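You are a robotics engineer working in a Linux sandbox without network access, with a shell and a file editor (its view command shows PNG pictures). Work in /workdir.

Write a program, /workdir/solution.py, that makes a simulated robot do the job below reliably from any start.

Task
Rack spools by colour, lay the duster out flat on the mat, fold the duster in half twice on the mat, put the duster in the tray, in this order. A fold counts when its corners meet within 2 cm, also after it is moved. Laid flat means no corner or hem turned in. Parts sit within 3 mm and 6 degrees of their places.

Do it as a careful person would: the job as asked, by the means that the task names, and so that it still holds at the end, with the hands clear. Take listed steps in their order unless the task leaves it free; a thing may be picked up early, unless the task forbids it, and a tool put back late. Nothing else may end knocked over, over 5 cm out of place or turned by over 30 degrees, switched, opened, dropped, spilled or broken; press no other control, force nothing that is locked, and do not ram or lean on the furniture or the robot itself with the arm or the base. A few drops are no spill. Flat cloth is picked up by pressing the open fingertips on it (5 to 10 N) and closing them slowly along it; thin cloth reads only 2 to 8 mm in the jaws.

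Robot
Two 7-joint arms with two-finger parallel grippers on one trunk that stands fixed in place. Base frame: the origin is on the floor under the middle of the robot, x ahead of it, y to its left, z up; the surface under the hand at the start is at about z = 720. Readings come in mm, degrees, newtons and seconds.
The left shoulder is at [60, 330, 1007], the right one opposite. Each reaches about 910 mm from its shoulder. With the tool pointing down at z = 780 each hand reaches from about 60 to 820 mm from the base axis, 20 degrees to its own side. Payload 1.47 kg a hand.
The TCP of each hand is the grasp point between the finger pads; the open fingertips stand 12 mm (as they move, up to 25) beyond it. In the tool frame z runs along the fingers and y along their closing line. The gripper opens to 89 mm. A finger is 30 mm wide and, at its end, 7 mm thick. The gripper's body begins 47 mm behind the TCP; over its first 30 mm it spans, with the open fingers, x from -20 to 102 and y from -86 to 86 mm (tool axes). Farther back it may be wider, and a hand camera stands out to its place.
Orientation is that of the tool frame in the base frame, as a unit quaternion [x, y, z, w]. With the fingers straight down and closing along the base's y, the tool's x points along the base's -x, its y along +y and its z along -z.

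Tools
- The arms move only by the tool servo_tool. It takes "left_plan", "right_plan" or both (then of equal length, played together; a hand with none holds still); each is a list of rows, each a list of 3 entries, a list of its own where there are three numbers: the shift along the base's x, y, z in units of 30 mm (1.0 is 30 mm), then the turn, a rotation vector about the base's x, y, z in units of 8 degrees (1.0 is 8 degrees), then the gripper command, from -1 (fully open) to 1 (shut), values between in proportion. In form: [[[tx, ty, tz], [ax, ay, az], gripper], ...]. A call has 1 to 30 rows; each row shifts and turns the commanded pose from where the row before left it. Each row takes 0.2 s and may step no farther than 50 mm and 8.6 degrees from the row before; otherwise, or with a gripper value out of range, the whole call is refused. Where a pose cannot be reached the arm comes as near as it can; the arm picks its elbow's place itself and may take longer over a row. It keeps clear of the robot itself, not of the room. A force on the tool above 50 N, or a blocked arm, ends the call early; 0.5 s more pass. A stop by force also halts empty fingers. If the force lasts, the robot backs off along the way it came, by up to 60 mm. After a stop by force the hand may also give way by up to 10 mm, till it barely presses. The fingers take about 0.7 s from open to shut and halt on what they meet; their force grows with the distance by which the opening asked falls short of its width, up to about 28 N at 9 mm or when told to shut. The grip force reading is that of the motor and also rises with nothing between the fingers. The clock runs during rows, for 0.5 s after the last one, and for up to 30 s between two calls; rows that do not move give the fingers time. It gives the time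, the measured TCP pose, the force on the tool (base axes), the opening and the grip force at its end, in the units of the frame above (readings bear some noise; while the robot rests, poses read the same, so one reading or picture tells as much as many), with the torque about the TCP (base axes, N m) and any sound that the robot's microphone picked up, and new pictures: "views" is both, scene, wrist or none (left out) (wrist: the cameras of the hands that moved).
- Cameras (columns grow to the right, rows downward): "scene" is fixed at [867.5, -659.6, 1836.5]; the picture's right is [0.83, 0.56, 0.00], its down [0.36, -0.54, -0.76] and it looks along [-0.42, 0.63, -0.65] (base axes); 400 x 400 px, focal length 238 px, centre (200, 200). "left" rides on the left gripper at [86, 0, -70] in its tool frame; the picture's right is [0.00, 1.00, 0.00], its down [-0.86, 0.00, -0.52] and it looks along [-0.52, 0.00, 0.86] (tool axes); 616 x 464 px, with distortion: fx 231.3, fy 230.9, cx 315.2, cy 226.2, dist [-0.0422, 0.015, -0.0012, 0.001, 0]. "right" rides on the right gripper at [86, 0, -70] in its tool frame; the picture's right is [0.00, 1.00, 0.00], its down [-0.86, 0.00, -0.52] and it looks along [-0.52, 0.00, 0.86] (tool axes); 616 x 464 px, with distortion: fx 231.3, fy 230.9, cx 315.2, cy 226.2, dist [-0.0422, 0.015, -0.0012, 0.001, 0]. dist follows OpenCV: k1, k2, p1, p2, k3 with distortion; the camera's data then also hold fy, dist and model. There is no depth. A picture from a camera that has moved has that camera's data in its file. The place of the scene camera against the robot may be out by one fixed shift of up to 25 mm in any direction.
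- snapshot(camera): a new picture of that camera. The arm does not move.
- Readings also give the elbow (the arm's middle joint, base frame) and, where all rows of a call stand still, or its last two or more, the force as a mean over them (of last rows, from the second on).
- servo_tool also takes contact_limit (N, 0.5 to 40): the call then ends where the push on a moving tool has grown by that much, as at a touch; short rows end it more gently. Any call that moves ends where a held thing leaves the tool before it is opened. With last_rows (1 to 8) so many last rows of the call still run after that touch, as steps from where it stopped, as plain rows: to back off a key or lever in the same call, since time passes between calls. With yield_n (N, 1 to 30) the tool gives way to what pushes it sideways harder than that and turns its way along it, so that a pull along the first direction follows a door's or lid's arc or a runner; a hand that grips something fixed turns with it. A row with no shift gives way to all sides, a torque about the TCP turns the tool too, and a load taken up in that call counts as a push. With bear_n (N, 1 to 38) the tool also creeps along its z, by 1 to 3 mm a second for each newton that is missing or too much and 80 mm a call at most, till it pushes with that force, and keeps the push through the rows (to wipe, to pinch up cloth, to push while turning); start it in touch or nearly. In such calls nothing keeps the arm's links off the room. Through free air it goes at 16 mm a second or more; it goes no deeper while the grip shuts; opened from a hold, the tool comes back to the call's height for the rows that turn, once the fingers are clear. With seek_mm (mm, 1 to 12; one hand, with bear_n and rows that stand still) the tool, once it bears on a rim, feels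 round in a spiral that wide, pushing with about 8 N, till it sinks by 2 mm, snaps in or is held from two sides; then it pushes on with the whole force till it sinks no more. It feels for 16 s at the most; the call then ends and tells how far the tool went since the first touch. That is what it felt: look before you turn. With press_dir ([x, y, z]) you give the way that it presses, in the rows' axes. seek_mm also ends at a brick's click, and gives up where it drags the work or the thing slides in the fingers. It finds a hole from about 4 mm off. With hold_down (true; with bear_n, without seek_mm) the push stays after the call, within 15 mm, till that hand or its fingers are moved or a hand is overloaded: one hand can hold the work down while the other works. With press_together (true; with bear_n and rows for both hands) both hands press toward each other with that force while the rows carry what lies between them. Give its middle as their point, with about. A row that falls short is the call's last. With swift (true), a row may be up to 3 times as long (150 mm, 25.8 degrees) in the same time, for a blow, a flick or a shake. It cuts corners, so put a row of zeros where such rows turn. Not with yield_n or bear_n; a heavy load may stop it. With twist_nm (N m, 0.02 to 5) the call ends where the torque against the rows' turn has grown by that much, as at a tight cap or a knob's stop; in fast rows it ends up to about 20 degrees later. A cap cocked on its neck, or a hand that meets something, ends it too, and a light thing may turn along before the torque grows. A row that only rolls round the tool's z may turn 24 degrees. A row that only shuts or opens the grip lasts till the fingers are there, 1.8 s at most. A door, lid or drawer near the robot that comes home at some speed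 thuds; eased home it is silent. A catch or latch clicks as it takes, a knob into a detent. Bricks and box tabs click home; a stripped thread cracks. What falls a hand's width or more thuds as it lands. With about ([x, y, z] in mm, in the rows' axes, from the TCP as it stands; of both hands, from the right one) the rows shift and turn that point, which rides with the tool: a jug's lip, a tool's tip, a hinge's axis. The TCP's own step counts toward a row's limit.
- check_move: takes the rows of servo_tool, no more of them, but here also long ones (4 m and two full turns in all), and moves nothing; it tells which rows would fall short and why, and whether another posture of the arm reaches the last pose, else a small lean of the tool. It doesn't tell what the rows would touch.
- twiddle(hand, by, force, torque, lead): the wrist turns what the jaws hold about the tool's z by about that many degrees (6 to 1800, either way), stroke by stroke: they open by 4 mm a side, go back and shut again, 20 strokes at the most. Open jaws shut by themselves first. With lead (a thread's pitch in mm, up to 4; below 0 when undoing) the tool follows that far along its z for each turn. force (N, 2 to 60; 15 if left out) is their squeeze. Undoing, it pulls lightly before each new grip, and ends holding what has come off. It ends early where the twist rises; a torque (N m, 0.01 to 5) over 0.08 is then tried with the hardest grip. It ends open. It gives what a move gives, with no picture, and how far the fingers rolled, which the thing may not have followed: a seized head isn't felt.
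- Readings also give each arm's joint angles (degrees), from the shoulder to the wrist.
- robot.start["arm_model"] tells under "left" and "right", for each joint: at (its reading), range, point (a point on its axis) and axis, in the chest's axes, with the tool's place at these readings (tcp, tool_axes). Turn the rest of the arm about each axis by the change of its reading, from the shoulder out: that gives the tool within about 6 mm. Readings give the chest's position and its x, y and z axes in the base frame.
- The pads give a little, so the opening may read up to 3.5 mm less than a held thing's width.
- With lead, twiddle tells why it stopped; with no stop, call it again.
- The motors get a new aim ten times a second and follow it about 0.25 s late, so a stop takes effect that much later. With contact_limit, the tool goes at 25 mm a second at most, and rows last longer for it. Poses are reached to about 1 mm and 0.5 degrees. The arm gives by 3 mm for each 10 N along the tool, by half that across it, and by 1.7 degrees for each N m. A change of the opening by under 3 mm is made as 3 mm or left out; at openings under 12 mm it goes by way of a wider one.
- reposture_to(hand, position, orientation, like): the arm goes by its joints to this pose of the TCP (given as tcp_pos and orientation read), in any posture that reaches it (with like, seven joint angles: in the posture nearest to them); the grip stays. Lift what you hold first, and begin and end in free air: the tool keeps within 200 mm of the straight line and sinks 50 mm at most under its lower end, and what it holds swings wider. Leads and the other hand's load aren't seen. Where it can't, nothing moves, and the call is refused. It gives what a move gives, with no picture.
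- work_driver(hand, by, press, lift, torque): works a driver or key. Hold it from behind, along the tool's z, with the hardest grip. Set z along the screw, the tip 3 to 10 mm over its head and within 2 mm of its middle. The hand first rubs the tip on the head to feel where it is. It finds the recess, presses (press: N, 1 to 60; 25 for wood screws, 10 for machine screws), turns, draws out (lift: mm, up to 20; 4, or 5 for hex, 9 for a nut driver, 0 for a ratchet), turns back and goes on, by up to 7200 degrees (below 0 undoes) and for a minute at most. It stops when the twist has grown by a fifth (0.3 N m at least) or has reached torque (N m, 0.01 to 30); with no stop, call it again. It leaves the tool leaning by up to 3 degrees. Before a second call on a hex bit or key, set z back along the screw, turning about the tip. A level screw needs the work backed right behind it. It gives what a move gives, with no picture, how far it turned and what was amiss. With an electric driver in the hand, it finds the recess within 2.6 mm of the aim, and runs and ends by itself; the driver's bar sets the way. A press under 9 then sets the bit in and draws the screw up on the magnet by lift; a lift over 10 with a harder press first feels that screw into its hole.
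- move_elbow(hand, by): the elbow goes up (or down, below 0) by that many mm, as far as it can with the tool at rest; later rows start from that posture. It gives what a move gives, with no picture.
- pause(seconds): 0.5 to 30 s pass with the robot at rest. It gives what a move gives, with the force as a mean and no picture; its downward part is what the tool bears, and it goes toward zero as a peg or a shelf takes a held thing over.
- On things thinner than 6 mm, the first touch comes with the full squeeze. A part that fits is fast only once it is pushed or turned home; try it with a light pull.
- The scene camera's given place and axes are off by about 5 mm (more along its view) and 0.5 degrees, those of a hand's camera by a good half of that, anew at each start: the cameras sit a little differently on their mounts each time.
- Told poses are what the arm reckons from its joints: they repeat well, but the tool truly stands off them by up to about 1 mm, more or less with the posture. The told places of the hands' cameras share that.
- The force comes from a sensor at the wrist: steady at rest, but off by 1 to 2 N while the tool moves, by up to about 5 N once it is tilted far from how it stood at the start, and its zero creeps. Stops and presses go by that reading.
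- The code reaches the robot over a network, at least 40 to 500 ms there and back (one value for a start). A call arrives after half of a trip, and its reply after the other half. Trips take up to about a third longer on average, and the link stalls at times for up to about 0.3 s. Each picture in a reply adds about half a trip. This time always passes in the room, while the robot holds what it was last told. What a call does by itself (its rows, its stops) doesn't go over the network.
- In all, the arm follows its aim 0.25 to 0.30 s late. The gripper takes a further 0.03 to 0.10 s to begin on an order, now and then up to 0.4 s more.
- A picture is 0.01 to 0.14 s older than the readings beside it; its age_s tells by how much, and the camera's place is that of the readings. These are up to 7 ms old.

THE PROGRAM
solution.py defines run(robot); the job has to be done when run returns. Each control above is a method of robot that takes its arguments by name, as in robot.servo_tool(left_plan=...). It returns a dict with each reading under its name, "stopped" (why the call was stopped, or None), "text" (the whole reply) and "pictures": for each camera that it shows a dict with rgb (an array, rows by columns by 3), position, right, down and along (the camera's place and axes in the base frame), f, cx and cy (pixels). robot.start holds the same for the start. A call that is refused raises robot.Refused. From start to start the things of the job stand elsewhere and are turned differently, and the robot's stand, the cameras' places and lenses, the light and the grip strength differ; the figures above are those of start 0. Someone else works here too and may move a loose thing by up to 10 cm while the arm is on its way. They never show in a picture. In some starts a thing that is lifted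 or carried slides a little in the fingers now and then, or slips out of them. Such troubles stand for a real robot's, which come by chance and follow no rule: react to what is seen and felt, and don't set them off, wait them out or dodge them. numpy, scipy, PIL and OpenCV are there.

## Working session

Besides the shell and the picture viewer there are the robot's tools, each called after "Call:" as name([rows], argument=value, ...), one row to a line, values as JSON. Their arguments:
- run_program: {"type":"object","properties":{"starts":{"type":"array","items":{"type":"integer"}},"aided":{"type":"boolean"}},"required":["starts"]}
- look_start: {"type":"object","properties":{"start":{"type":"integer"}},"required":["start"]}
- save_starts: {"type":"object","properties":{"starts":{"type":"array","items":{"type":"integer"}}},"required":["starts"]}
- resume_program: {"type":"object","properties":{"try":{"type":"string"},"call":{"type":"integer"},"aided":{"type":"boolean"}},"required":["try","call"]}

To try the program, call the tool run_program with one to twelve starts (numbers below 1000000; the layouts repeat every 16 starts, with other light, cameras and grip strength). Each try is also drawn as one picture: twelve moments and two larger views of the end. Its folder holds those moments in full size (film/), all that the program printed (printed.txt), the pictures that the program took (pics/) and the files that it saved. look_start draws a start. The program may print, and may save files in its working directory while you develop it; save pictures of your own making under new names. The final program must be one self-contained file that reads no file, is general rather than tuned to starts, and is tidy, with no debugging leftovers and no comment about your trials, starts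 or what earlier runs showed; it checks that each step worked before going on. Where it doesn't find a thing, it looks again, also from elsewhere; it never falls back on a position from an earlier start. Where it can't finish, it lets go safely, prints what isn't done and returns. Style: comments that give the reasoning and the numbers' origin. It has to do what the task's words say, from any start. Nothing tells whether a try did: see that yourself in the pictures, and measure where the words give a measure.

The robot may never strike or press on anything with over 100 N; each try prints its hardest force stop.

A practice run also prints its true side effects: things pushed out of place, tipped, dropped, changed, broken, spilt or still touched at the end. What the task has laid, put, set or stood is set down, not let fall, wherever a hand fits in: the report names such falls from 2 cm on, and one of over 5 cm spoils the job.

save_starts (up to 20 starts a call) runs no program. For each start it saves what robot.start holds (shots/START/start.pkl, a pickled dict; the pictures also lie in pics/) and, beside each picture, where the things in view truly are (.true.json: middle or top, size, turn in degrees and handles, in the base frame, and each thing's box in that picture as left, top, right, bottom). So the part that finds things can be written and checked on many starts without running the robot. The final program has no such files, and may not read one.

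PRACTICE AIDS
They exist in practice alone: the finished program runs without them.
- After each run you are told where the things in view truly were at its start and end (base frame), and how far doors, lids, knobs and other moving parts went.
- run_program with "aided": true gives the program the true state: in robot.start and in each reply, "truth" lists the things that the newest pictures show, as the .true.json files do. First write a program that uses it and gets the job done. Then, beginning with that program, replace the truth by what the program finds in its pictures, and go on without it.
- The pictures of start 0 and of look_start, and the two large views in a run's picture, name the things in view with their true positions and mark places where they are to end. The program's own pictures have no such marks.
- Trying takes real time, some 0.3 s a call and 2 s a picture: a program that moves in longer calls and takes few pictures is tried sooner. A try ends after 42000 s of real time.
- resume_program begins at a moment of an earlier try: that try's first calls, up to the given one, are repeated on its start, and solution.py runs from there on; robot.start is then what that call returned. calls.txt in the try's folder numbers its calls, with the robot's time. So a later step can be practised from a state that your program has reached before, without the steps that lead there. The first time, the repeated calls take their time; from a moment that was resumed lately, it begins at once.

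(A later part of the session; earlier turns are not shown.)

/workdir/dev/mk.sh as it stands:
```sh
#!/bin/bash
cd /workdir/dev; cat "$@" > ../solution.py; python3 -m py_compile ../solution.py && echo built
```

View /workdir/dev/v/a.png

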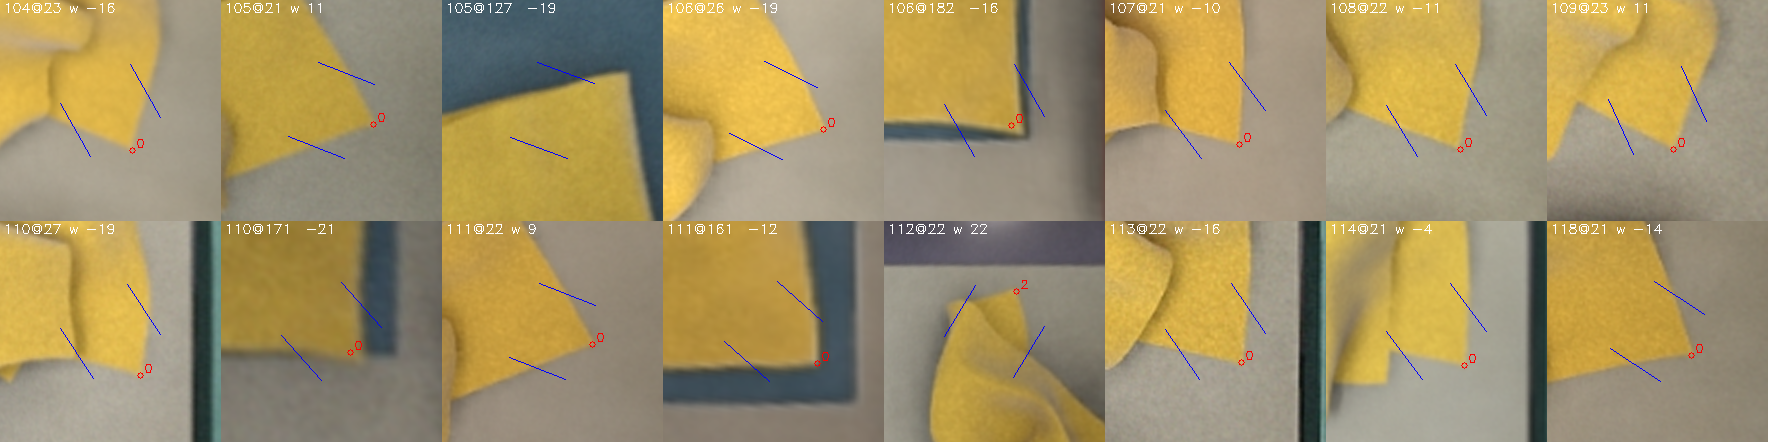

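```bash
cd /workdir && ls && cat mk.sh && wc -l src/*.py && cat src/c_cloth.py
```

```text
__pycache__
dev
mk.sh
pics
runs
shots
solution.py
src
start0
#!/bin/bash
cd /workdir/src; cat a_core.py b_see.py $(ls c_*.py d_*.py e_*.py 2>/dev/null) z_dev.py "$@" > ../solution.py; python3 -m py_compile ../solution.py && echo built
   31 src/_res.py
  229 src/a_core.py
  200 src/b_see.py
  127 src/c_bench.py
  581 src/c_cloth.py
  399 src/d_spool.py
   14 src/r1.py
   10 src/r10.py
   24 src/r2.py
   27 src/r3.py
   30 src/r4.py
   24 src/r5.py
   28 src/r6.py
   13 src/r7.py
   22 src/r9.py
   83 src/z_dev.py
 1842 total


# The duster's hems, long and short, as the cameras see them when it lies flat.
HEMS = np.array([291.0, 273.0])

Stroke = namedtuple("Stroke", "start end yaw slant skim", defaults=(V(0, 0), V(0, 0)))


class Duster:
    def __init__(self, arms, mat):
        self.arms, self.mat = arms, V(*mat[:2])
        self.tray, self.hems = None, HEMS
        self.folded, self.bias = False, True

    def held(self, h):
        return self.arms.asked[h] == 0 and 1.75 < self.arms.gap(h) < 14

    def rise(self, *hands):
        arms = self.arms
        low = [h for h in hands if arms.pos(h)[2] < 825]
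        if low:
            arms.move({h: dict(z=835, lean=lean_for(h, V(*arms.pos(h)[:2], 835), base=arms.yaw_lean(h)[1], limit=638)) for h in low})

    def survey(self, tag=""):
        self.rise(L, R)
        views = []
        for x, z, yaw in ((-55, 1070, 25), (60, 1020, 155)):
            views += look_from(self.arms, {h: (*(self.mat + V(x, 26 + 155 * SIDE[h])), z, yaw * SIDE[h]) for h in HANDS})
        o = Outline(views, self.mat)
        say_cloth("LOOK " + tag, o)  # dev
        return o

    def pinch_aim(self, h, xy, z, yaw, w):
        """Both fingertips must bear, so the hand leans only square to their closing line: to reach, or to lift its camera off the rack."""
        lean = lean_for(h, V(*xy, 750), along=direction(yaw), limit=634)
        leans = [lean - direction(yaw) * more for more in (0, 10, 20)]
        return tips_at(xy, z, yaw, next((a for a in leans if self.arms.room(**tips_at(xy, MAT_Z, yaw, a, w)) > 8), lean), w)

    def can_pinch(self, h, xy, yaw, w):
        """Within reach, with room for the hand and no finger on the tray's rim."""
        aim = self.pinch_aim(h, xy, MAT_Z, yaw, w)
        fingers = from_tray(self.tray, [xy + direction(yaw) * a + direction(yaw + 90) * b for a in (-15, 15) for b in (-w / 2 - 8, 0, w / 2 + 8)])
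        return (yaw_room(h, yaw, xy) > 5 and -40 < aim["lean"] @ direction(yaw) < 19 and (fingers.max() < 102 or fingers.min() > 118)
                and self.arms.room(**aim) > 3 and all(stretch_of(h, aim["p"] + V(0, 0, up), aim["lean"]) < 644 for up in (0, 60)))

    def pinch_yaw(self, h, xy, best, w, slack=24):
        """The yaw nearest to the best one at which the hand can pinch here; None if there is none."""
        yaws = (wind(h, best + off, xy) for off in sorted(range(-slack, slack + 1, 12), key=abs))
        return next((yaw for yaw in yaws if self.can_pinch(h, xy, yaw, w)), None)

    def nip(self, spots, w):
        """spots: hand -> (xy, yaw). Presses the open fingertips on the cloth and shuts them slowly. Gives the hands that caught none."""
        arms = self.arms
        def aims(height):
            return {h: self.pinch_aim(h, xy, MAT_Z + height, yaw, w) for h, (xy, yaw) in spots.items()}
        still = {h: {} for h in spots}
        if any(arms.pos(h)[2] > 800 for h in spots):
            arms.travel(aims(85))
        else:
            arms.move({h: dict(d=V(0, 0, 15)) for h in spots}, {h: dict(w=w) for h in spots}, may_stop=True)
        arms.move(aims(26))
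        arms.move(aims(2), step=5, contact_limit=12, may_stop=True)
        for _ in range(3):
            arms.move(still | {"rows": 3}, bear_n=7)
            arms.move(still, {h: dict(w=min(arms.asked[h], 18)) for h in spots} | {"rows": 3}, {h: dict(w=0) for h in spots}, bear_n=7, may_stop=True)
            if all(arms.gap(h) < 14 for h in spots):
                break
        say(f"pinch w{w}", spots)  # dev
        return [h for h in spots if not self.held(h)]

    def pinch(self, h, xy, best_yaw, w, onward, slack=24):
        """After a miss, tries again a little farther on and wider. Gives the yaw."""
        for k in range(3):
            spot, wide = xy + onward * k, min(w + 5 * k, 84)
            yaw = self.pinch_yaw(h, spot, best_yaw, wide, slack)
            if yaw is None:
                raise Trouble("the hand can't get at the duster")
            if not self.nip({h: (spot, yaw)}, wide):
                return yaw
        raise Trouble("the fingers found no cloth")

    def carry(self, *legs, **options):
        hands = [h for h in HANDS if any(h in leg for leg in legs) and self.arms.asked[h] == 0]
        self.arms.move(*legs, **options)
        if any(self.arms.gap(h) < 0.8 for h in hands):
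            raise Trouble("the duster slipped")

    def hold_at(self, h, xy, height, yaw, w=0):
        """The aim for the fingertips at this height over the mat, leaning only as far as the reach needs."""
        return tips_at(xy, MAT_Z + height, yaw, lean_for(h, V(*xy, MAT_Z + height + 26)), w)

    def let_go(self, *hands):
        dip = {h: 20 * abs(self.arms.rot(h).as_matrix()[2, 1]) for h in hands}
        self.arms.move({h: dict(w=40, d=V(0, 0, dip[h])) for h in hands} | {"rows": 3}, {h: {} for h in hands},
                       {h: dict(d=V(0, 0, 40 * (self.arms.pos(h)[2] < 900))) for h in hands} | {"step": 15}, may_stop=True)
        self.rise(*hands)

    @staticmethod
    def arc(length):
        """(run, height) points that lay a hanging length down so that its end trails and nothing piles up."""
        return [(length * (np.sin(a) + 0.06 * a), 5 + length * np.cos(a) * (1 - 0.25 * np.sin(2 * a))) for a in np.radians(np.arange(0, 91, 15))]

    def tauten(self, most, back, force=2.5):
        """Draws the hands apart, to the given span at most, until the cloth pulls; then gives some slack again. Gives the taut span."""
        arms = self.arms
        apart = (arms.tips(L) - arms.tips(R)) * [1, 1, 0]
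        u, more = unit(apart), max(most - norm(apart), 20)
        self.carry({h: dict(d=u * SIDE[h] * more / 2) for h in HANDS} | {"step": 2.5}, contact_limit=force, may_stop=True)
        say("taut", HANDS)  # dev
        self.carry({h: dict(d=-u * SIDE[h] * back / 2) for h in HANDS})
        return norm((arms.tips(L) - arms.tips(R))[:2]) + back

    def glance(self, h, tag=""):
        """The outline as one hand sees it while the other keeps hold."""
        self.rise(h)
        p = V(*(self.mat + V(-70, 70 * SIDE[h])), 1030)
        self.arms.travel({h: dict(p=p, yaw=0, lean=lean_for(h, p), w=OPEN)}, {h: {}, "rows": 2}, views="wrist")
        self.arms.tidy(h)
        o = Outline([self.arms.view(h)], self.mat)
        say_cloth(tag, o)  # dev
        return o

    def drag(self, strokes):
        """strokes: hand -> Stroke. Shut fingertips press lightly and take the top layer along; they slip once it is taut."""
        arms = self.arms

        def aim(h, height):
            s = strokes[h]
            farthest = max((s.start - s.slant * 25, s.end + s.skim), key=lambda q: norm(q - SHOULDER[h][:2]))
            lean = lean_for(h, V(*farthest, 750), limit=630)
            edge = direction(s.yaw) * np.clip(2 * lean @ direction(s.yaw), -13, 13)
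            return tips_at(s.start + edge - s.slant * min(height, 25), MAT_Z + height, s.yaw, lean, 0)
        still = {h: {} for h in strokes}
        arms.travel({h: aim(h, 90) for h in strokes})
        arms.move({h: aim(h, 25) for h in strokes})
        arms.move({h: aim(h, 2) for h in strokes}, step=5, contact_limit=12, may_stop=True)
        arms.move(still | {"rows": 3}, bear_n=3)
        arms.move({h: dict(d=V(*(s.end - s.start), 0)) for h, s in strokes.items()}, step=5, bear_n=3, contact_limit=15, may_stop=True)
        say("drag", strokes)  # dev
        if any(norm(s.skim) for s in strokes.values()):
            arms.move({h: dict(d=V(0, 0, 4)) for h in strokes}, still, {h: dict(d=V(*s.skim, 0)) for h, s in strokes.items()}, still,
                      {h: dict(d=V(0, 0, -3)) for h in strokes}, step=5, may_stop=True)
            arms.move(still | {"rows": 4}, bear_n=7)
        arms.move({h: dict(d=V(0, 0, 90)) for h in strokes})

    def park(self, h):
        self.rise(h)
        p = V(self.mat[0] - 120, SIDE[h] * max(SIDE[h] * self.mat[1] + 400, 250), 1000)
        self.arms.travel({h: dict(p=p, yaw=90 * SIDE[h], lean=(0, 0), w=OPEN)})
        self.arms.tidy(h)

    def search(self):
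        """Finds the duster anywhere on the bench, and gives its outline from straight above."""
        self.park(R)
        self.rise(L)
        try:
            self.tray = find_tray(self.arms, self.mat)
        except Trouble:
            if self.tray is None:
                raise
        for place in ((-60, 180), (-60, -50), (-60, 400), (80, 120)):
            try:
                o = Outline([look_down(self.arms, self.mat + place, 1100)], self.mat, TABLE_Z + 2)
                for back, z in ((0, 930), (40, 1030), (80, 1110))[int(o.area > 30000):]:
                    o = Outline([look_down(self.arms, o.centre - V(0, back), z)], self.mat, TABLE_Z + 2)
                    if o.whole:
                        break
                say_cloth("found", o)  # dev
                return o
            except Trouble:
                pass
        raise Trouble("the duster is not in sight")

    def corner_yaw(self, tip, inward):
        """The left hand's yaw for a pinch that closes across this corner; None if it can't get there."""
        return self.pinch_yaw(L, tip + inward * 21, heading(inward), 50)

    def take_tip(self, h, tip, inward):
        self.pinch(h, tip + inward * 21, heading(inward), 40, inward * 6)

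    def take_hold(self, o):
        """The left hand takes a corner or, where none lies free, the top layer. True if it is a corner."""
        def cost(c):
            wrong = o.area > 0.6 * HEMS.prod() and ((c - o.centre).prod() > 0) != self.bias
            return 100 * wrong + 500 * (self.corner_yaw(c, o.wedge(c, 26)[0]) is None)
        tip, inward = o.best_corner(cost)
        say(f"corner {tip.round()} out {heading(-inward):.0f}")  # dev
        if not self.folded and self.corner_yaw(tip, inward) is not None:
            self.take_tip(L, *self.draw_out(tip, inward))
            return True
        tip = o.corners()[0]
        inward = unit(o.centre - tip)
        self.pinch(L, tip + inward * 50 if self.folded else o.centre, heading(inward), 56, inward * 8, 180)
        self.folded = False
        return False

    def draw_out(self, tip, inward):
        """Slides a corner clear of the heap, so that the pinch takes no other layer with it. Gives the corner anew."""
        end = tip - inward * 45
        if from_tray(self.tray, end) < 135 or not all(end - self.mat > (-215, -160)) or end[0] > self.mat[0] + 200:
            return tip, inward
        self.drag({L: Stroke(tip + inward * 14, end, self.corner_yaw(tip, inward))})
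        o = Outline([look_down(self.arms, tip, 930)], self.mat, TABLE_Z + 2)
        tip = o.sharpen(max(o.rim, key=lambda c: -c @ inward - 0.3 * norm(c - end)))
        return tip, o.wedge(tip, 26)[0]

    def shake(self, hands, *ways):
        """Shakes out the folds that lock each other in the hanging cloth: quick jerks, then swings at its own pace of 0.8 s."""
        jerks, swings = (70, -140, 140, -140, 140, -140, 70), (70, -70, -70, 70) * 3
        steps = [way * s for way in ways for s in jerks] + [ways[0] * s for s in swings]
        self.carry(*[{h: dict(d=V(*d, 0)) for h in hands} for d in steps], step=149, swift=True)
        self.carry({h: {} for h in hands} | {"rows": 8})

    def trail(self):
        """Hangs the duster from the left hand and trails it over the mat; gives the far tip, which then is a corner, and the way in."""
        arms, mat = self.arms, self.mat
        hang = V(470, mat[1] + 20)
        lean = lean_for(L, V(*hang + (70, -70), MAT_Z + 456))
        self.carry({L: dict(d=V(0, 0, 48)), "step": 20}, {L: self.hold_at(L, arms.tips(L)[:2] * 0.6 + hang * 0.4, 300, arms.yaw_lean(L)[0])},
                   {L: tips_at(hang, MAT_Z + 430, 270, lean, 0)})
        self.shake([L], V(1, 0), V(0, 1))
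        start = mat + V(-70, -100)
        self.carry({L: self.hold_at(L, start, 400, 270)}, *[{L: self.hold_at(L, start + V(0, run), height, 270)} for run, height in self.arc(350)], step=30)
        o = self.glance(R, "trail")
        held = arms.tips(L)[:2]
        tip = max(o.polygon, key=lambda c: norm(c - held) - 0.3 * max(o.wedge(c, 25)[1], 100))
        say(f"tip {tip.round()} angle {o.wedge(tip)[1]:.0f} length {norm(tip - held):.0f}")  # dev
        return tip, o.wedge(tip)[0]

    def double(self, o):
        """Takes two opposite corners, draws them apart and lays the duster down as a triangle; the left hand keeps hold."""
        arms, mat = self.arms, self.mat
        tries, swapped, least = 2 * self.take_hold(o), False, 378

        def both(x, height):
            return {h: self.hold_at(h, mat + V(x, 35 + SIDE[h] * (span - 25) / 2), height, 270 if h == L else -90) for h in HANDS}
        for _ in range(8):
            self.park(R)
            tip, inward = self.trail()
            if not tries or norm(tip - arms.tips(L)[:2]) < (205 if swapped else 300):
                self.let_go(L)
                self.park(R)
                self.take_tip(L, tip, inward)
                tries, swapped = 2, True
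                continue
            self.pinch(R, tip + inward * 22, heading(-inward), 56, inward * 8)
            span = norm((arms.tips(L) - arms.tips(R))[:2]) + 10
            self.carry({h: dict(d=V(0, -SIDE[h] * 7, 40)) for h in HANDS} | {"step": 20}, both(min(520 - mat[0], 0), 250), step=30)
            for force in (2.5, 5):
                span = self.tauten(400, 25, force)
                say(f"span {span:.0f}")  # dev
                self.shake(HANDS, V(1, 0))
                if span > least:
                    self.bias = span > 383
                    self.carry(both(120, 260), *[both(80 - run, height) for run, height in self.arc(195)], step=30)
                    return self.let_go(R)
            self.let_go(R)
            tries, swapped, least = tries - 1, False, least - 8
        raise Trouble("the duster stays bunched")

    def take_across(self, tip, inward):
        """The right hand pinches a corner with its fingers closing along the diagonal."""
        self.pinch(R, tip + inward * 29, heading(perp(inward)), 48, inward * 4)

    def take_apex(self):
        """Two corners lie at the triangle's apex: swings the upper one aside about the held corner and pinches it."""
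        first = self.glance(R, "triangle")
        apex = first.rim[np.argmax(first.rim[:, 0])]
        hem = apex - self.arms.tips(L)[:2]
        back, hem = np.clip(norm(hem) - 180, 55, 90), unit(hem)
        spot = apex - hem * back - perp(hem) * 45
< truncated lines 302-339 >
...}, step=9)
        peek("laid")  # dev
        self.unpinch(L, R)

    def take_far_corners(self, o):
        right, left = o.tips()[1:3]
        self.take_tip(L, left, o.wedge(left)[0])
        self.take_across(right, o.wedge(right)[0])

    def unpinch(self, *hands):
        """Opens the fingers while they press down, so that they draw the pinched ridge flat again."""
        self.arms.move({h: {} for h in hands} | {"rows": 3}, bear_n=5)
        self.arms.move(*[{h: dict(w=w, d=V(0, 0, -2.25)) for h in hands} | {"rows": rows} for w, rows in ((36, 4), (50, 3))], may_stop=True)
        say("unpinch", HANDS)  # dev
        self.arms.move({h: dict(d=V(0, 0, 90)) for h in hands}, may_stop=True)

    def stroke(self, corner, tip, inward, shift, depth=10, under=False):
        """The stroke that takes a corner's tip by this shift, as an entry for drag."""
        h, start = R if corner < 2 else L, tip + inward * (depth + 4 * under)
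        end = self.mat + np.clip(start + shift - inward * 10 * under - self.mat, (-170, -160), 168)
        return {h: Stroke(start, end, wind(h, heading(inward) + (90 if corner % 2 else -90), start), inward * under)}

    def bend_back(self, h, tip, inward):
        """Clamps a standing tip, peels its corner up and bends the tip the other way."""
        arms = self.arms
        turn = wrap(-90 * SIDE[h] - heading(inward))

        def at(run, height, part, w=0):
            xy, yaw = tip + inward * run, 180 * SIDE[h] - turn * (1 - part)
            lean = lean_for(h, V(*xy, MAT_Z + height + 26), direction(yaw), direction(heading(inward) + turn * part) * 68 * part, 634)
            return {h: tips_at(xy + direction(yaw) * np.clip(lean @ direction(yaw), -7, 7), MAT_Z + height, yaw, lean, w)}
        arms.travel(at(0, 85, 0, 36))
        arms.move(at(0, 25, 0, 36))
        arms.move(at(0, 3.2, 0, 36), at(0, 3.2, 0) | {"rows": 4}, {h: {}, "rows": 3}, step=8)
        say("clamp", [h])  # dev
        if arms.gap(h) > 0.6:
            peel = [at(120 * (1 - np.cos(np.radians(a))), 3 + 105 * np.sin(np.radians(a)), a / 90) for a in range(15, 91, 15)]
            arms.move(*peel, {h: {}, "rows": 2}, *peel[-2::-1], at(-4, 14, 0), step=15, turn=6, may_stop=True)
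        arms.move({h: dict(w=30)}, {h: {}}, {h: dict(d=V(0, 0, 90))}, may_stop=True)

    def smooth(self):
        """Works on the corners until the duster lies flat in the mat's middle. Gives its corners."""
        done, faults, bent, turned, under, rolled = [], [], [0] * 4, [0] * 4, {1}, 1
        for k in range(16):
            o = self.survey(f"smooth {k}")
            if o.area < 0.55 * HEMS.prod():
                break
            (q, gaps, dents), tips = o.frame(), o.tips()
            lifts, angles = V(*map(o.lift, tips)), [o.wedge(tip, 16)[1] for tip in tips]
            sides = np.linalg.norm(q - np.roll(q, -1, 0), axis=1)
            hems = HEMS if sides[0] + sides[2] > sides[1] + sides[3] else HEMS[::-1]
            home = self.mat + V(0, 160 - hems[1] / 2) + SQUARE * (hems / 2 + 2)
            off, skew = home.mean(0) - o.centre, norm(q[2] - q[0]) - norm(q[3] - q[1])
            placed = abs(q - self.mat).max() < 178 and q[:, 1].min() > self.mat[1] - 150
            lack = np.tile(hems, 2) - sides
            fault = max(dents.max(), gaps.max() - 2, lack.max() / 2, lifts.max() - 7, abs(skew) / 2.4)
            say(f"sides {sides.round()} dent {dents.round()} gaps {gaps.round()} lifts {lifts.round()} angles {np.round(angles)} skew {skew:.0f} off {off.round()} fault {fault:.1f}")  # dev
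            if placed and fault < np.clip(3.5 + 0.5 * k, 5, 8):
                self.hems = hems
                return q
            faults.append(fault)
            if k > 8 and min(faults[-6:]) > 0.8 * min(faults[:-6]):
                break
            axes = unit(V(np.sum(SQUARE * hems * tips), np.sum((SQUARE * hems)[:, ::-1] * (-1, 1) * tips)))
            axes = np.array([axes, perp(axes)])
            nearly = o.area > 0.92 * HEMS.prod()
            standing = [i for i in range(4) if nearly and lifts[i] + gaps[i] / 2 > 12 and lifts[i] > 7 and gaps[i] < 20 and bent[i] < 2]
            blunt = [i for i in range(4) if gaps[i] > 12 and (angles[i] > 150 or angles[i] > 118 and nearly and lifts[i] < 5)]
            if rolled is None and standing and fault < 20:
                i = max(standing, key=lambda i: lifts[i])
                bent[i] += 1
                say(f"pair bend{i}")  # dev
                self.bend_back(R if i < 2 else L, tips[i], -unit(SQUARE[i] @ axes))
            elif rolled is None and blunt:
                rolled = i = blunt[k % len(blunt)]
                inward, on_top = -unit(SQUARE[i] @ axes), (gaps[i] > 25) != turned[i] % 2
                under.add(i)
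                turned[i] += 1
                say(f"pair {'sweep' if on_top else 'roll'}{i}")  # dev
                if on_top:
                    self.drag(self.stroke(i, tips[i], inward, -inward * min(1.6 * gaps[i], 100), min(0.7 * gaps[i], 45)))
                else:
                    self.drag(self.stroke(i, q[i] + inward * gaps[i], inward, inward * np.clip(2 * gaps[i] + 5, 32, 70), 25))
            else:
                moves = (np.maximum(hems / 2 + 4 - SQUARE * ((tips - tips.mean(0)) @ axes.T), 0) * SQUARE) @ axes
                need = np.linalg.norm(moves, axis=1) + 500 * (np.arange(4) == rolled)
                pair = max(((0, 2), (1, 3)), key=lambda p: need[list(p)].sum() * (0.5 if [p] == done[-1:] else 1))
                if (norm(off) > 45 or (not placed and fault < 8)) and rolled is None and set(done[-2:]) != {(0, 3), (1, 2)}:
                    pair, moves = next(p for p in ((0, 3), (1, 2))[::1 if off[0] < 0 else -1] if [p] != done[-1:]), home - tips
                done.append(pair)
                say("pair " + "".join(f"{i}" + "un" * (i in under) for i in pair))  # dev
                first, second = (self.stroke(i, tips[i], o.wedge(tips[i], 26)[0], moves[i], under=i in under) for i in pair)
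                self.drag(first | second)
                rolled = None
        raise Trouble("the duster does not come flat")

    def sweep_off(self, h, way, below=0):
        """Lets go of a crease and slides off it, so that the fingers take no cloth up with them."""
        xy, yaw = self.arms.tips(h)[:2], self.arms.yaw_lean(h)[0]
        path = (0, 14), (16, 14), (23, 9), (27, 4), (27, 4), (27, 88)
        self.arms.move({h: dict(w=30)}, {h: {}}, *[{h: self.hold_at(h, xy + way * run, below + height, yaw, 30)} for run, height in path], step=12, may_stop=True)

    def take_middles(self, q):
        """Pinches the middles of the side hems. A miss may have dragged the hem, so that hand looks again."""
        missed, across = HANDS, perp(unit(q[1] - q[0] + q[2] - q[3]))
        for k in range(3):
            spots = {}
            for h in missed:
                if k:
                    self.let_go(h)
                near, far = (self.glance(h, "missed").corners() if k else q)[[3, 2] if h == L else [0, 1]]
                xy = (near + far) / 2 - across * SIDE[h] * 14
                spots[h] = xy, wind(h, heading(across * SIDE[h]), xy)
            missed = self.nip(spots, round(self.hems[0] / 6) + 5 * k)
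            if not missed:
                return
        raise Trouble("the fingers do not catch a hem")

    def fold_once(self, q):
        arms = self.arms
        self.take_middles(q)
        self.folded = True
        half = self.hems[0] / 2 + 2.5
        span = norm((arms.tips(L) - arms.tips(R))[:2])
        aside = SHOULDER[L][1] - self.mat[1] - 33 + span / 2
        crease = np.clip(SHOULDER[L][0] + np.sqrt(max(750 ** 2 - aside ** 2, 0)) - self.mat[0], -10, 29)
        start = max(crease - half - 76, -222)

        def both(run, height):
            return {h: self.hold_at(h, self.mat + V(start + run, 33 + SIDE[h] * span / 2), height, 90 * SIDE[h]) for h in HANDS}
        self.carry({h: dict(d=V(0, 0, 50)) for h in HANDS}, {h: self.hold_at(h, arms.tips(h)[:2], half + 5, arms.yaw_lean(h)[0]) for h in HANDS},
                   both(0, half + 5), {h: {} for h in HANDS} | {"rows": 5}, step=20)
        angles = np.radians(np.arange(15, 91, 15))
        self.carry(*[both((half - 23) * np.sin(a) + 25 * a, 8 + (half - 23) * np.cos(a)) for a in angles], both(crease - start, 8) | {"step": 15}, step=20)
        peek("fold 1 held")  # dev
        self.sweep_off(R, V(1, 0))
        o = self.glance(R, "fold 1")
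        q = o.corners()
        near = o.rim[o.rim[:, 0] < o.rim[:, 0].min() + 95]
        (edge, right), left = near.min(0), near[:, 1].max()
        notch = max(np.linalg.norm(near - (edge, y), axis=1).min() for y in (right, left))
        depth = np.ptp(o.rim[abs(o.rim[:, 1] - right - 45) < 15, 0])
        say(f"width {left - right:.0f} depth {depth:.0f} right {notch:.0f}")  # dev
        if notch > 12 or abs(left - right - 6 - self.hems[1]) > 9 or abs(depth - 2 - half) > 8:
            raise Trouble("the first fold is askew")
        return q[0], q[3]

    def fold_again(self, right, left):
        arms = self.arms
        v = unit(left - right)
        u = -perp(v)
        grip, yaw = arms.tips(L)[:2], arms.yaw_lean(L)[0]
        radius = (grip - (left + right) / 2) @ v + 2.5
        beyond = 0.5 - 0.25 * norm(lean_for(L, V(*grip - 2 * radius * v, MAT_Z + 34)))
        say(f"* u {beyond:.1f}")  # dev
        turn = []
        for deg in range(15, 181, 15):
            c, s = direction(deg)
            xy = grip + v * radius * (c - 1) + u * (beyond * deg / 180 - radius * s * np.cos(np.radians(25)))
            turn.append({L: self.hold_at(L, xy, 8 + radius * s * np.sin(np.radians(25)), yaw + deg)})
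        self.park(R)
        self.carry(*turn, step=20, turn=6)
        peek("packet turned")  # dev
        self.sweep_off(L, u, 2)
        return right + (u + v) * 70

    def packet(self, xy):
        """Looks at the twice folded duster about this spot."""
        self.rise(L)
        o = Outline([look_down(self.arms, xy, 950)], self.mat, MAT_Z + 4)
        if norm(o.centre - xy) > 45:
            o = Outline([look_down(self.arms, o.centre, 950)], self.mat, MAT_Z + 4)
        say_cloth(f"packet {o.area / (HEMS.prod() / 4):.2f}", o)  # dev
        if not 0.86 < o.area / (HEMS.prod() / 4) < 1.14:
            raise Trouble("the duster is not folded in four")
        short, size = o.layers()
        over = size - self.hems[::-1] / 2
        tip = o.corners()[0]
        both = Outline(o.views + look_from(self.arms, {L: (*(tip + unit(o.centre - tip) * 130), 880, 225)}), self.mat, MAT_Z + 1.5)
        say(f"layers {short} over {over.round(1)} high {both.lift(tip):.0f}")  # dev
        return o, short, over, both.lift(tip)

    def pat(self, xy, yaw):
        """Presses down the ridge that the pinch has left."""
        self.arms.travel({L: self.pinch_aim(L, xy, MAT_Z + 70, yaw, 0)})
        self.arms.move({L: self.pinch_aim(L, xy, MAT_Z + 10, yaw, 0)}, step=10)
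        self.arms.move({L: {}, "rows": 8}, bear_n=8)
        self.arms.move({L: dict(d=V(0, 0, 90))})

    def even(self, o, short):
        """Strokes the packet's top layer out to the corners below it, and irons its tip."""
        q = o.corners()
        u, v = unit(q[1] - q[0]), unit(q[3] - q[0])
        shift = -(short[0] + 2) * v - short[1] * u
        start = q[0] - shift + (u + v) * 24
        self.drag({L: Stroke(start, start + shift, wind(L, heading(u + v) + 90, start), skim=-(u + v) * 18)})

    def carry_to_tray(self, o):
        """Gives where the packet then lies."""
        arms, q = self.arms, o.corners()
        way, axes = unit(q[2] - q[0]), np.array([direction(self.tray[2]), direction(self.tray[2] + 90)])
        spot = q[2] - way * 11
        yaw = self.pinch(L, spot, heading(-way), 60, -way * 3, 12)
        peek('packet pinched')  # dev
        route = [(self.tray[:2] + V(x, y) @ axes, height, roll) for x, y, height, roll in ((-30, -130, 40, 35), (15, 30, 40, 35), (25, 76, 16, 14), (66, 62, 5, 0))]
        route = [(spot + way * 25, 35, 10)] + [stop for stop in route[:2] if stop[0][1] > spot[1] + 30] + route[2:]
        try:
            self.carry(*[{L: tips_at(xy, MAT_Z + height, yaw, lean_for(L, V(*xy, 750 + height), base=perp(way) * roll, limit=634), 0)}
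                         for xy, height, roll in route], step=10)
        except Trouble:
            xy = arms.tips(L)[:2] - way * 80
            self.let_go(L)
            return xy
        peek('packet carried')  # dev
        self.let_go(L)
        peek('packet released')  # dev
        if self.can_pinch(L, route[-1][0] - way * 10, yaw, 0):
            self.pat(route[-1][0] - way * 10, yaw)
        return self.tray[:2]

    def stow(self, xy):
        strokes = 2
        for _ in range(7):
            self.tray = find_tray(self.arms, self.mat)
            o, short, over, high = self.packet(xy)
            xy, stowed = o.centre, from_tray(self.tray, o.rim).max() < 108
            say(f"stowed {stowed}")  # dev
            if norm(short) > 9 and strokes and not stowed:
                strokes -= 1
                self.even(o, short)
            elif norm([*short, high]) > 18 or not -3 < over[0] < 9 or over[1] > 11.5:
                raise Trouble("the corners do not meet")
            elif stowed:
                return
            else:
                xy, strokes = self.carry_to_tray(o), 2
        raise Trouble("the duster does not go into the tray")

    def put_aside(self):
        """After trouble: lowers what the hands still hold onto the mat, lets go, and brings both hands up."""
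        arms = self.arms
        high = [h for h in HANDS if arms.asked[h] == 0 and arms.gap(h) > 0.8 and arms.tips(h)[2] > MAT_Z + 25]
        low = [h for h in HANDS if arms.pos(h)[2] < 825 or arms.asked[h] == 0]
        with suppress(Trouble):
            if high:
                arms.move({h: self.hold_at(h, self.mat + V(-50, 20 + 120 * SIDE[h]), 15, arms.yaw_lean(h)[0]) for h in high}, step=20, may_stop=True)
        with suppress(Trouble):
            if low:
                self.let_go(*low)
        arms.withdraw()

    def fold_and_stow(self, attempts=10):
        """True once the duster is seen folded in the tray. After any trouble it starts anew from how the duster then lies."""
        relaid = False
        for _ in range(attempts):
            try:
                o = self.search()
                relaid = not relaid and self.bias and not self.folded and o.area > 0.8 * HEMS.prod()
                if relaid:
                    say("* relay")  # dev
                    self.take_far_corners(o)
                else:
                    self.double(o)
                    self.take_apex()
                self.spread()
                q = self.smooth()
                say("FLAT")  # dev
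                self.stow(self.fold_again(*self.fold_once(q)))
                return True
            except Trouble as trouble:
                say("TROUBLE " + str(trouble), HANDS)  # dev
                self.put_aside()
        return False
```

```bash
cd /workdir && sed -n 292,345p src/c_cloth.py
```

```text
            across = direction(87 - turn * (1 - part))
            at = {L: xy, R: xy - across * span}
            base = {L: -perp(across) * min(60 * up, np.degrees(np.arcsin(np.clip((xy[0] - 215) / 273, 0, 1)))), R: across * 45 * up}
            yaws = {L: yaw[L] + turn * part, R: yaw[R] + turn * part + 45 * up}
            z = {L: MAT_Z + height, R: MAT_Z + height - 25 * up}
            return {h: tips_at(at[h], z[h], yaws[h], lean_for(h, V(*at[h], z[h] + 26), base=base[h]), 0) for h in HANDS}
        hang, start = V(510, mat[1] + 146), mat + V(-157, 146)
        self.carry(both(grip, 60, 0, 0.1) | {"step": 20}, both((grip + hang) / 2, 200, 0.5, 0.6), both(hang, 320, 1, 1), step=30)
        span = self.tauten(280, 10) - 10
        self.shake(HANDS, V(1, 0))
        arms.call("snapshot", camera="scene"); say_cloth("hanging"); say_joints()  # dev
        self.carry(both(start, 290, 1, 1), {h: {} for h in HANDS} | {"rows": 4})
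        legs = []
        for run, height in ((0, 262), (22, 225), (80, 190), (150, 155), (215, 112), (265, 62), (295, 15)):
            up = height / 270
            legs.append(both(start + V(run, 0), height, 1, up) | {R: both(start + V(run * 0.95, 0), max(height, 20), 1, up)[R]})
        self.carry(*legs, step=30)
        self.carry({h: self.pinch_aim(h, arms.tips(h)[:2], MAT_Z + 3, yaw[h] + turn, 0) for h in HANDS}, step=9)
        peek("laid")  # dev
        self.unpinch(L, R)

    def take_far_corners(self, o):
        right, left = o.tips()[1:3]
        self.take_tip(L, left, o.wedge(left)[0])
        self.take_across(right, o.wedge(right)[0])

    def unpinch(self, *hands):
        """Opens the fingers while they press down, so that they draw the pinched ridge flat again."""
        self.arms.move({h: {} for h in hands} | {"rows": 3}, bear_n=5)
        self.arms.move(*[{h: dict(w=w, d=V(0, 0, -2.25)) for h in hands} | {"rows": rows} for w, rows in ((36, 4), (50, 3))], may_stop=True)
        say("unpinch", HANDS)  # dev
        self.arms.move({h: dict(d=V(0, 0, 90)) for h in hands}, may_stop=True)

    def stroke(self, corner, tip, inward, shift, depth=10, under=False):
        """The stroke that takes a corner's tip by this shift, as an entry for drag."""
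        h, start = R if corner < 2 else L, tip + inward * (depth + 4 * under)
        end = self.mat + np.clip(start + shift - inward * 10 * under - self.mat, (-170, -160), 168)
        return {h: Stroke(start, end, wind(h, heading(inward) + (90 if corner % 2 else -90), start), inward * under)}

    def bend_back(self, h, tip, inward):
        """Clamps a standing tip, peels its corner up and bends the tip the other way."""
        arms = self.arms
        turn = wrap(-90 * SIDE[h] - heading(inward))

        def at(run, height, part, w=0):
            xy, yaw = tip + inward * run, 180 * SIDE[h] - turn * (1 - part)
            lean = lean_for(h, V(*xy, MAT_Z + height + 26), direction(yaw), direction(heading(inward) + turn * part) * 68 * part, 634)
            return {h: tips_at(xy + direction(yaw) * np.clip(lean @ direction(yaw), -7, 7), MAT_Z + height, yaw, lean, w)}
        arms.travel(at(0, 85, 0, 36))
        arms.move(at(0, 25, 0, 36))
        arms.move(at(0, 3.2, 0, 36), at(0, 3.2, 0) | {"rows": 4}, {h: {}, "rows": 3}, step=8)
        say("clamp", [h])  # dev
        if arms.gap(h) > 0.6:
            peel = [at(120 * (1 - np.cos(np.radians(a))), 3 + 105 * np.sin(np.radians(a)), a / 90) for a in range(15, 91, 15)]
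```

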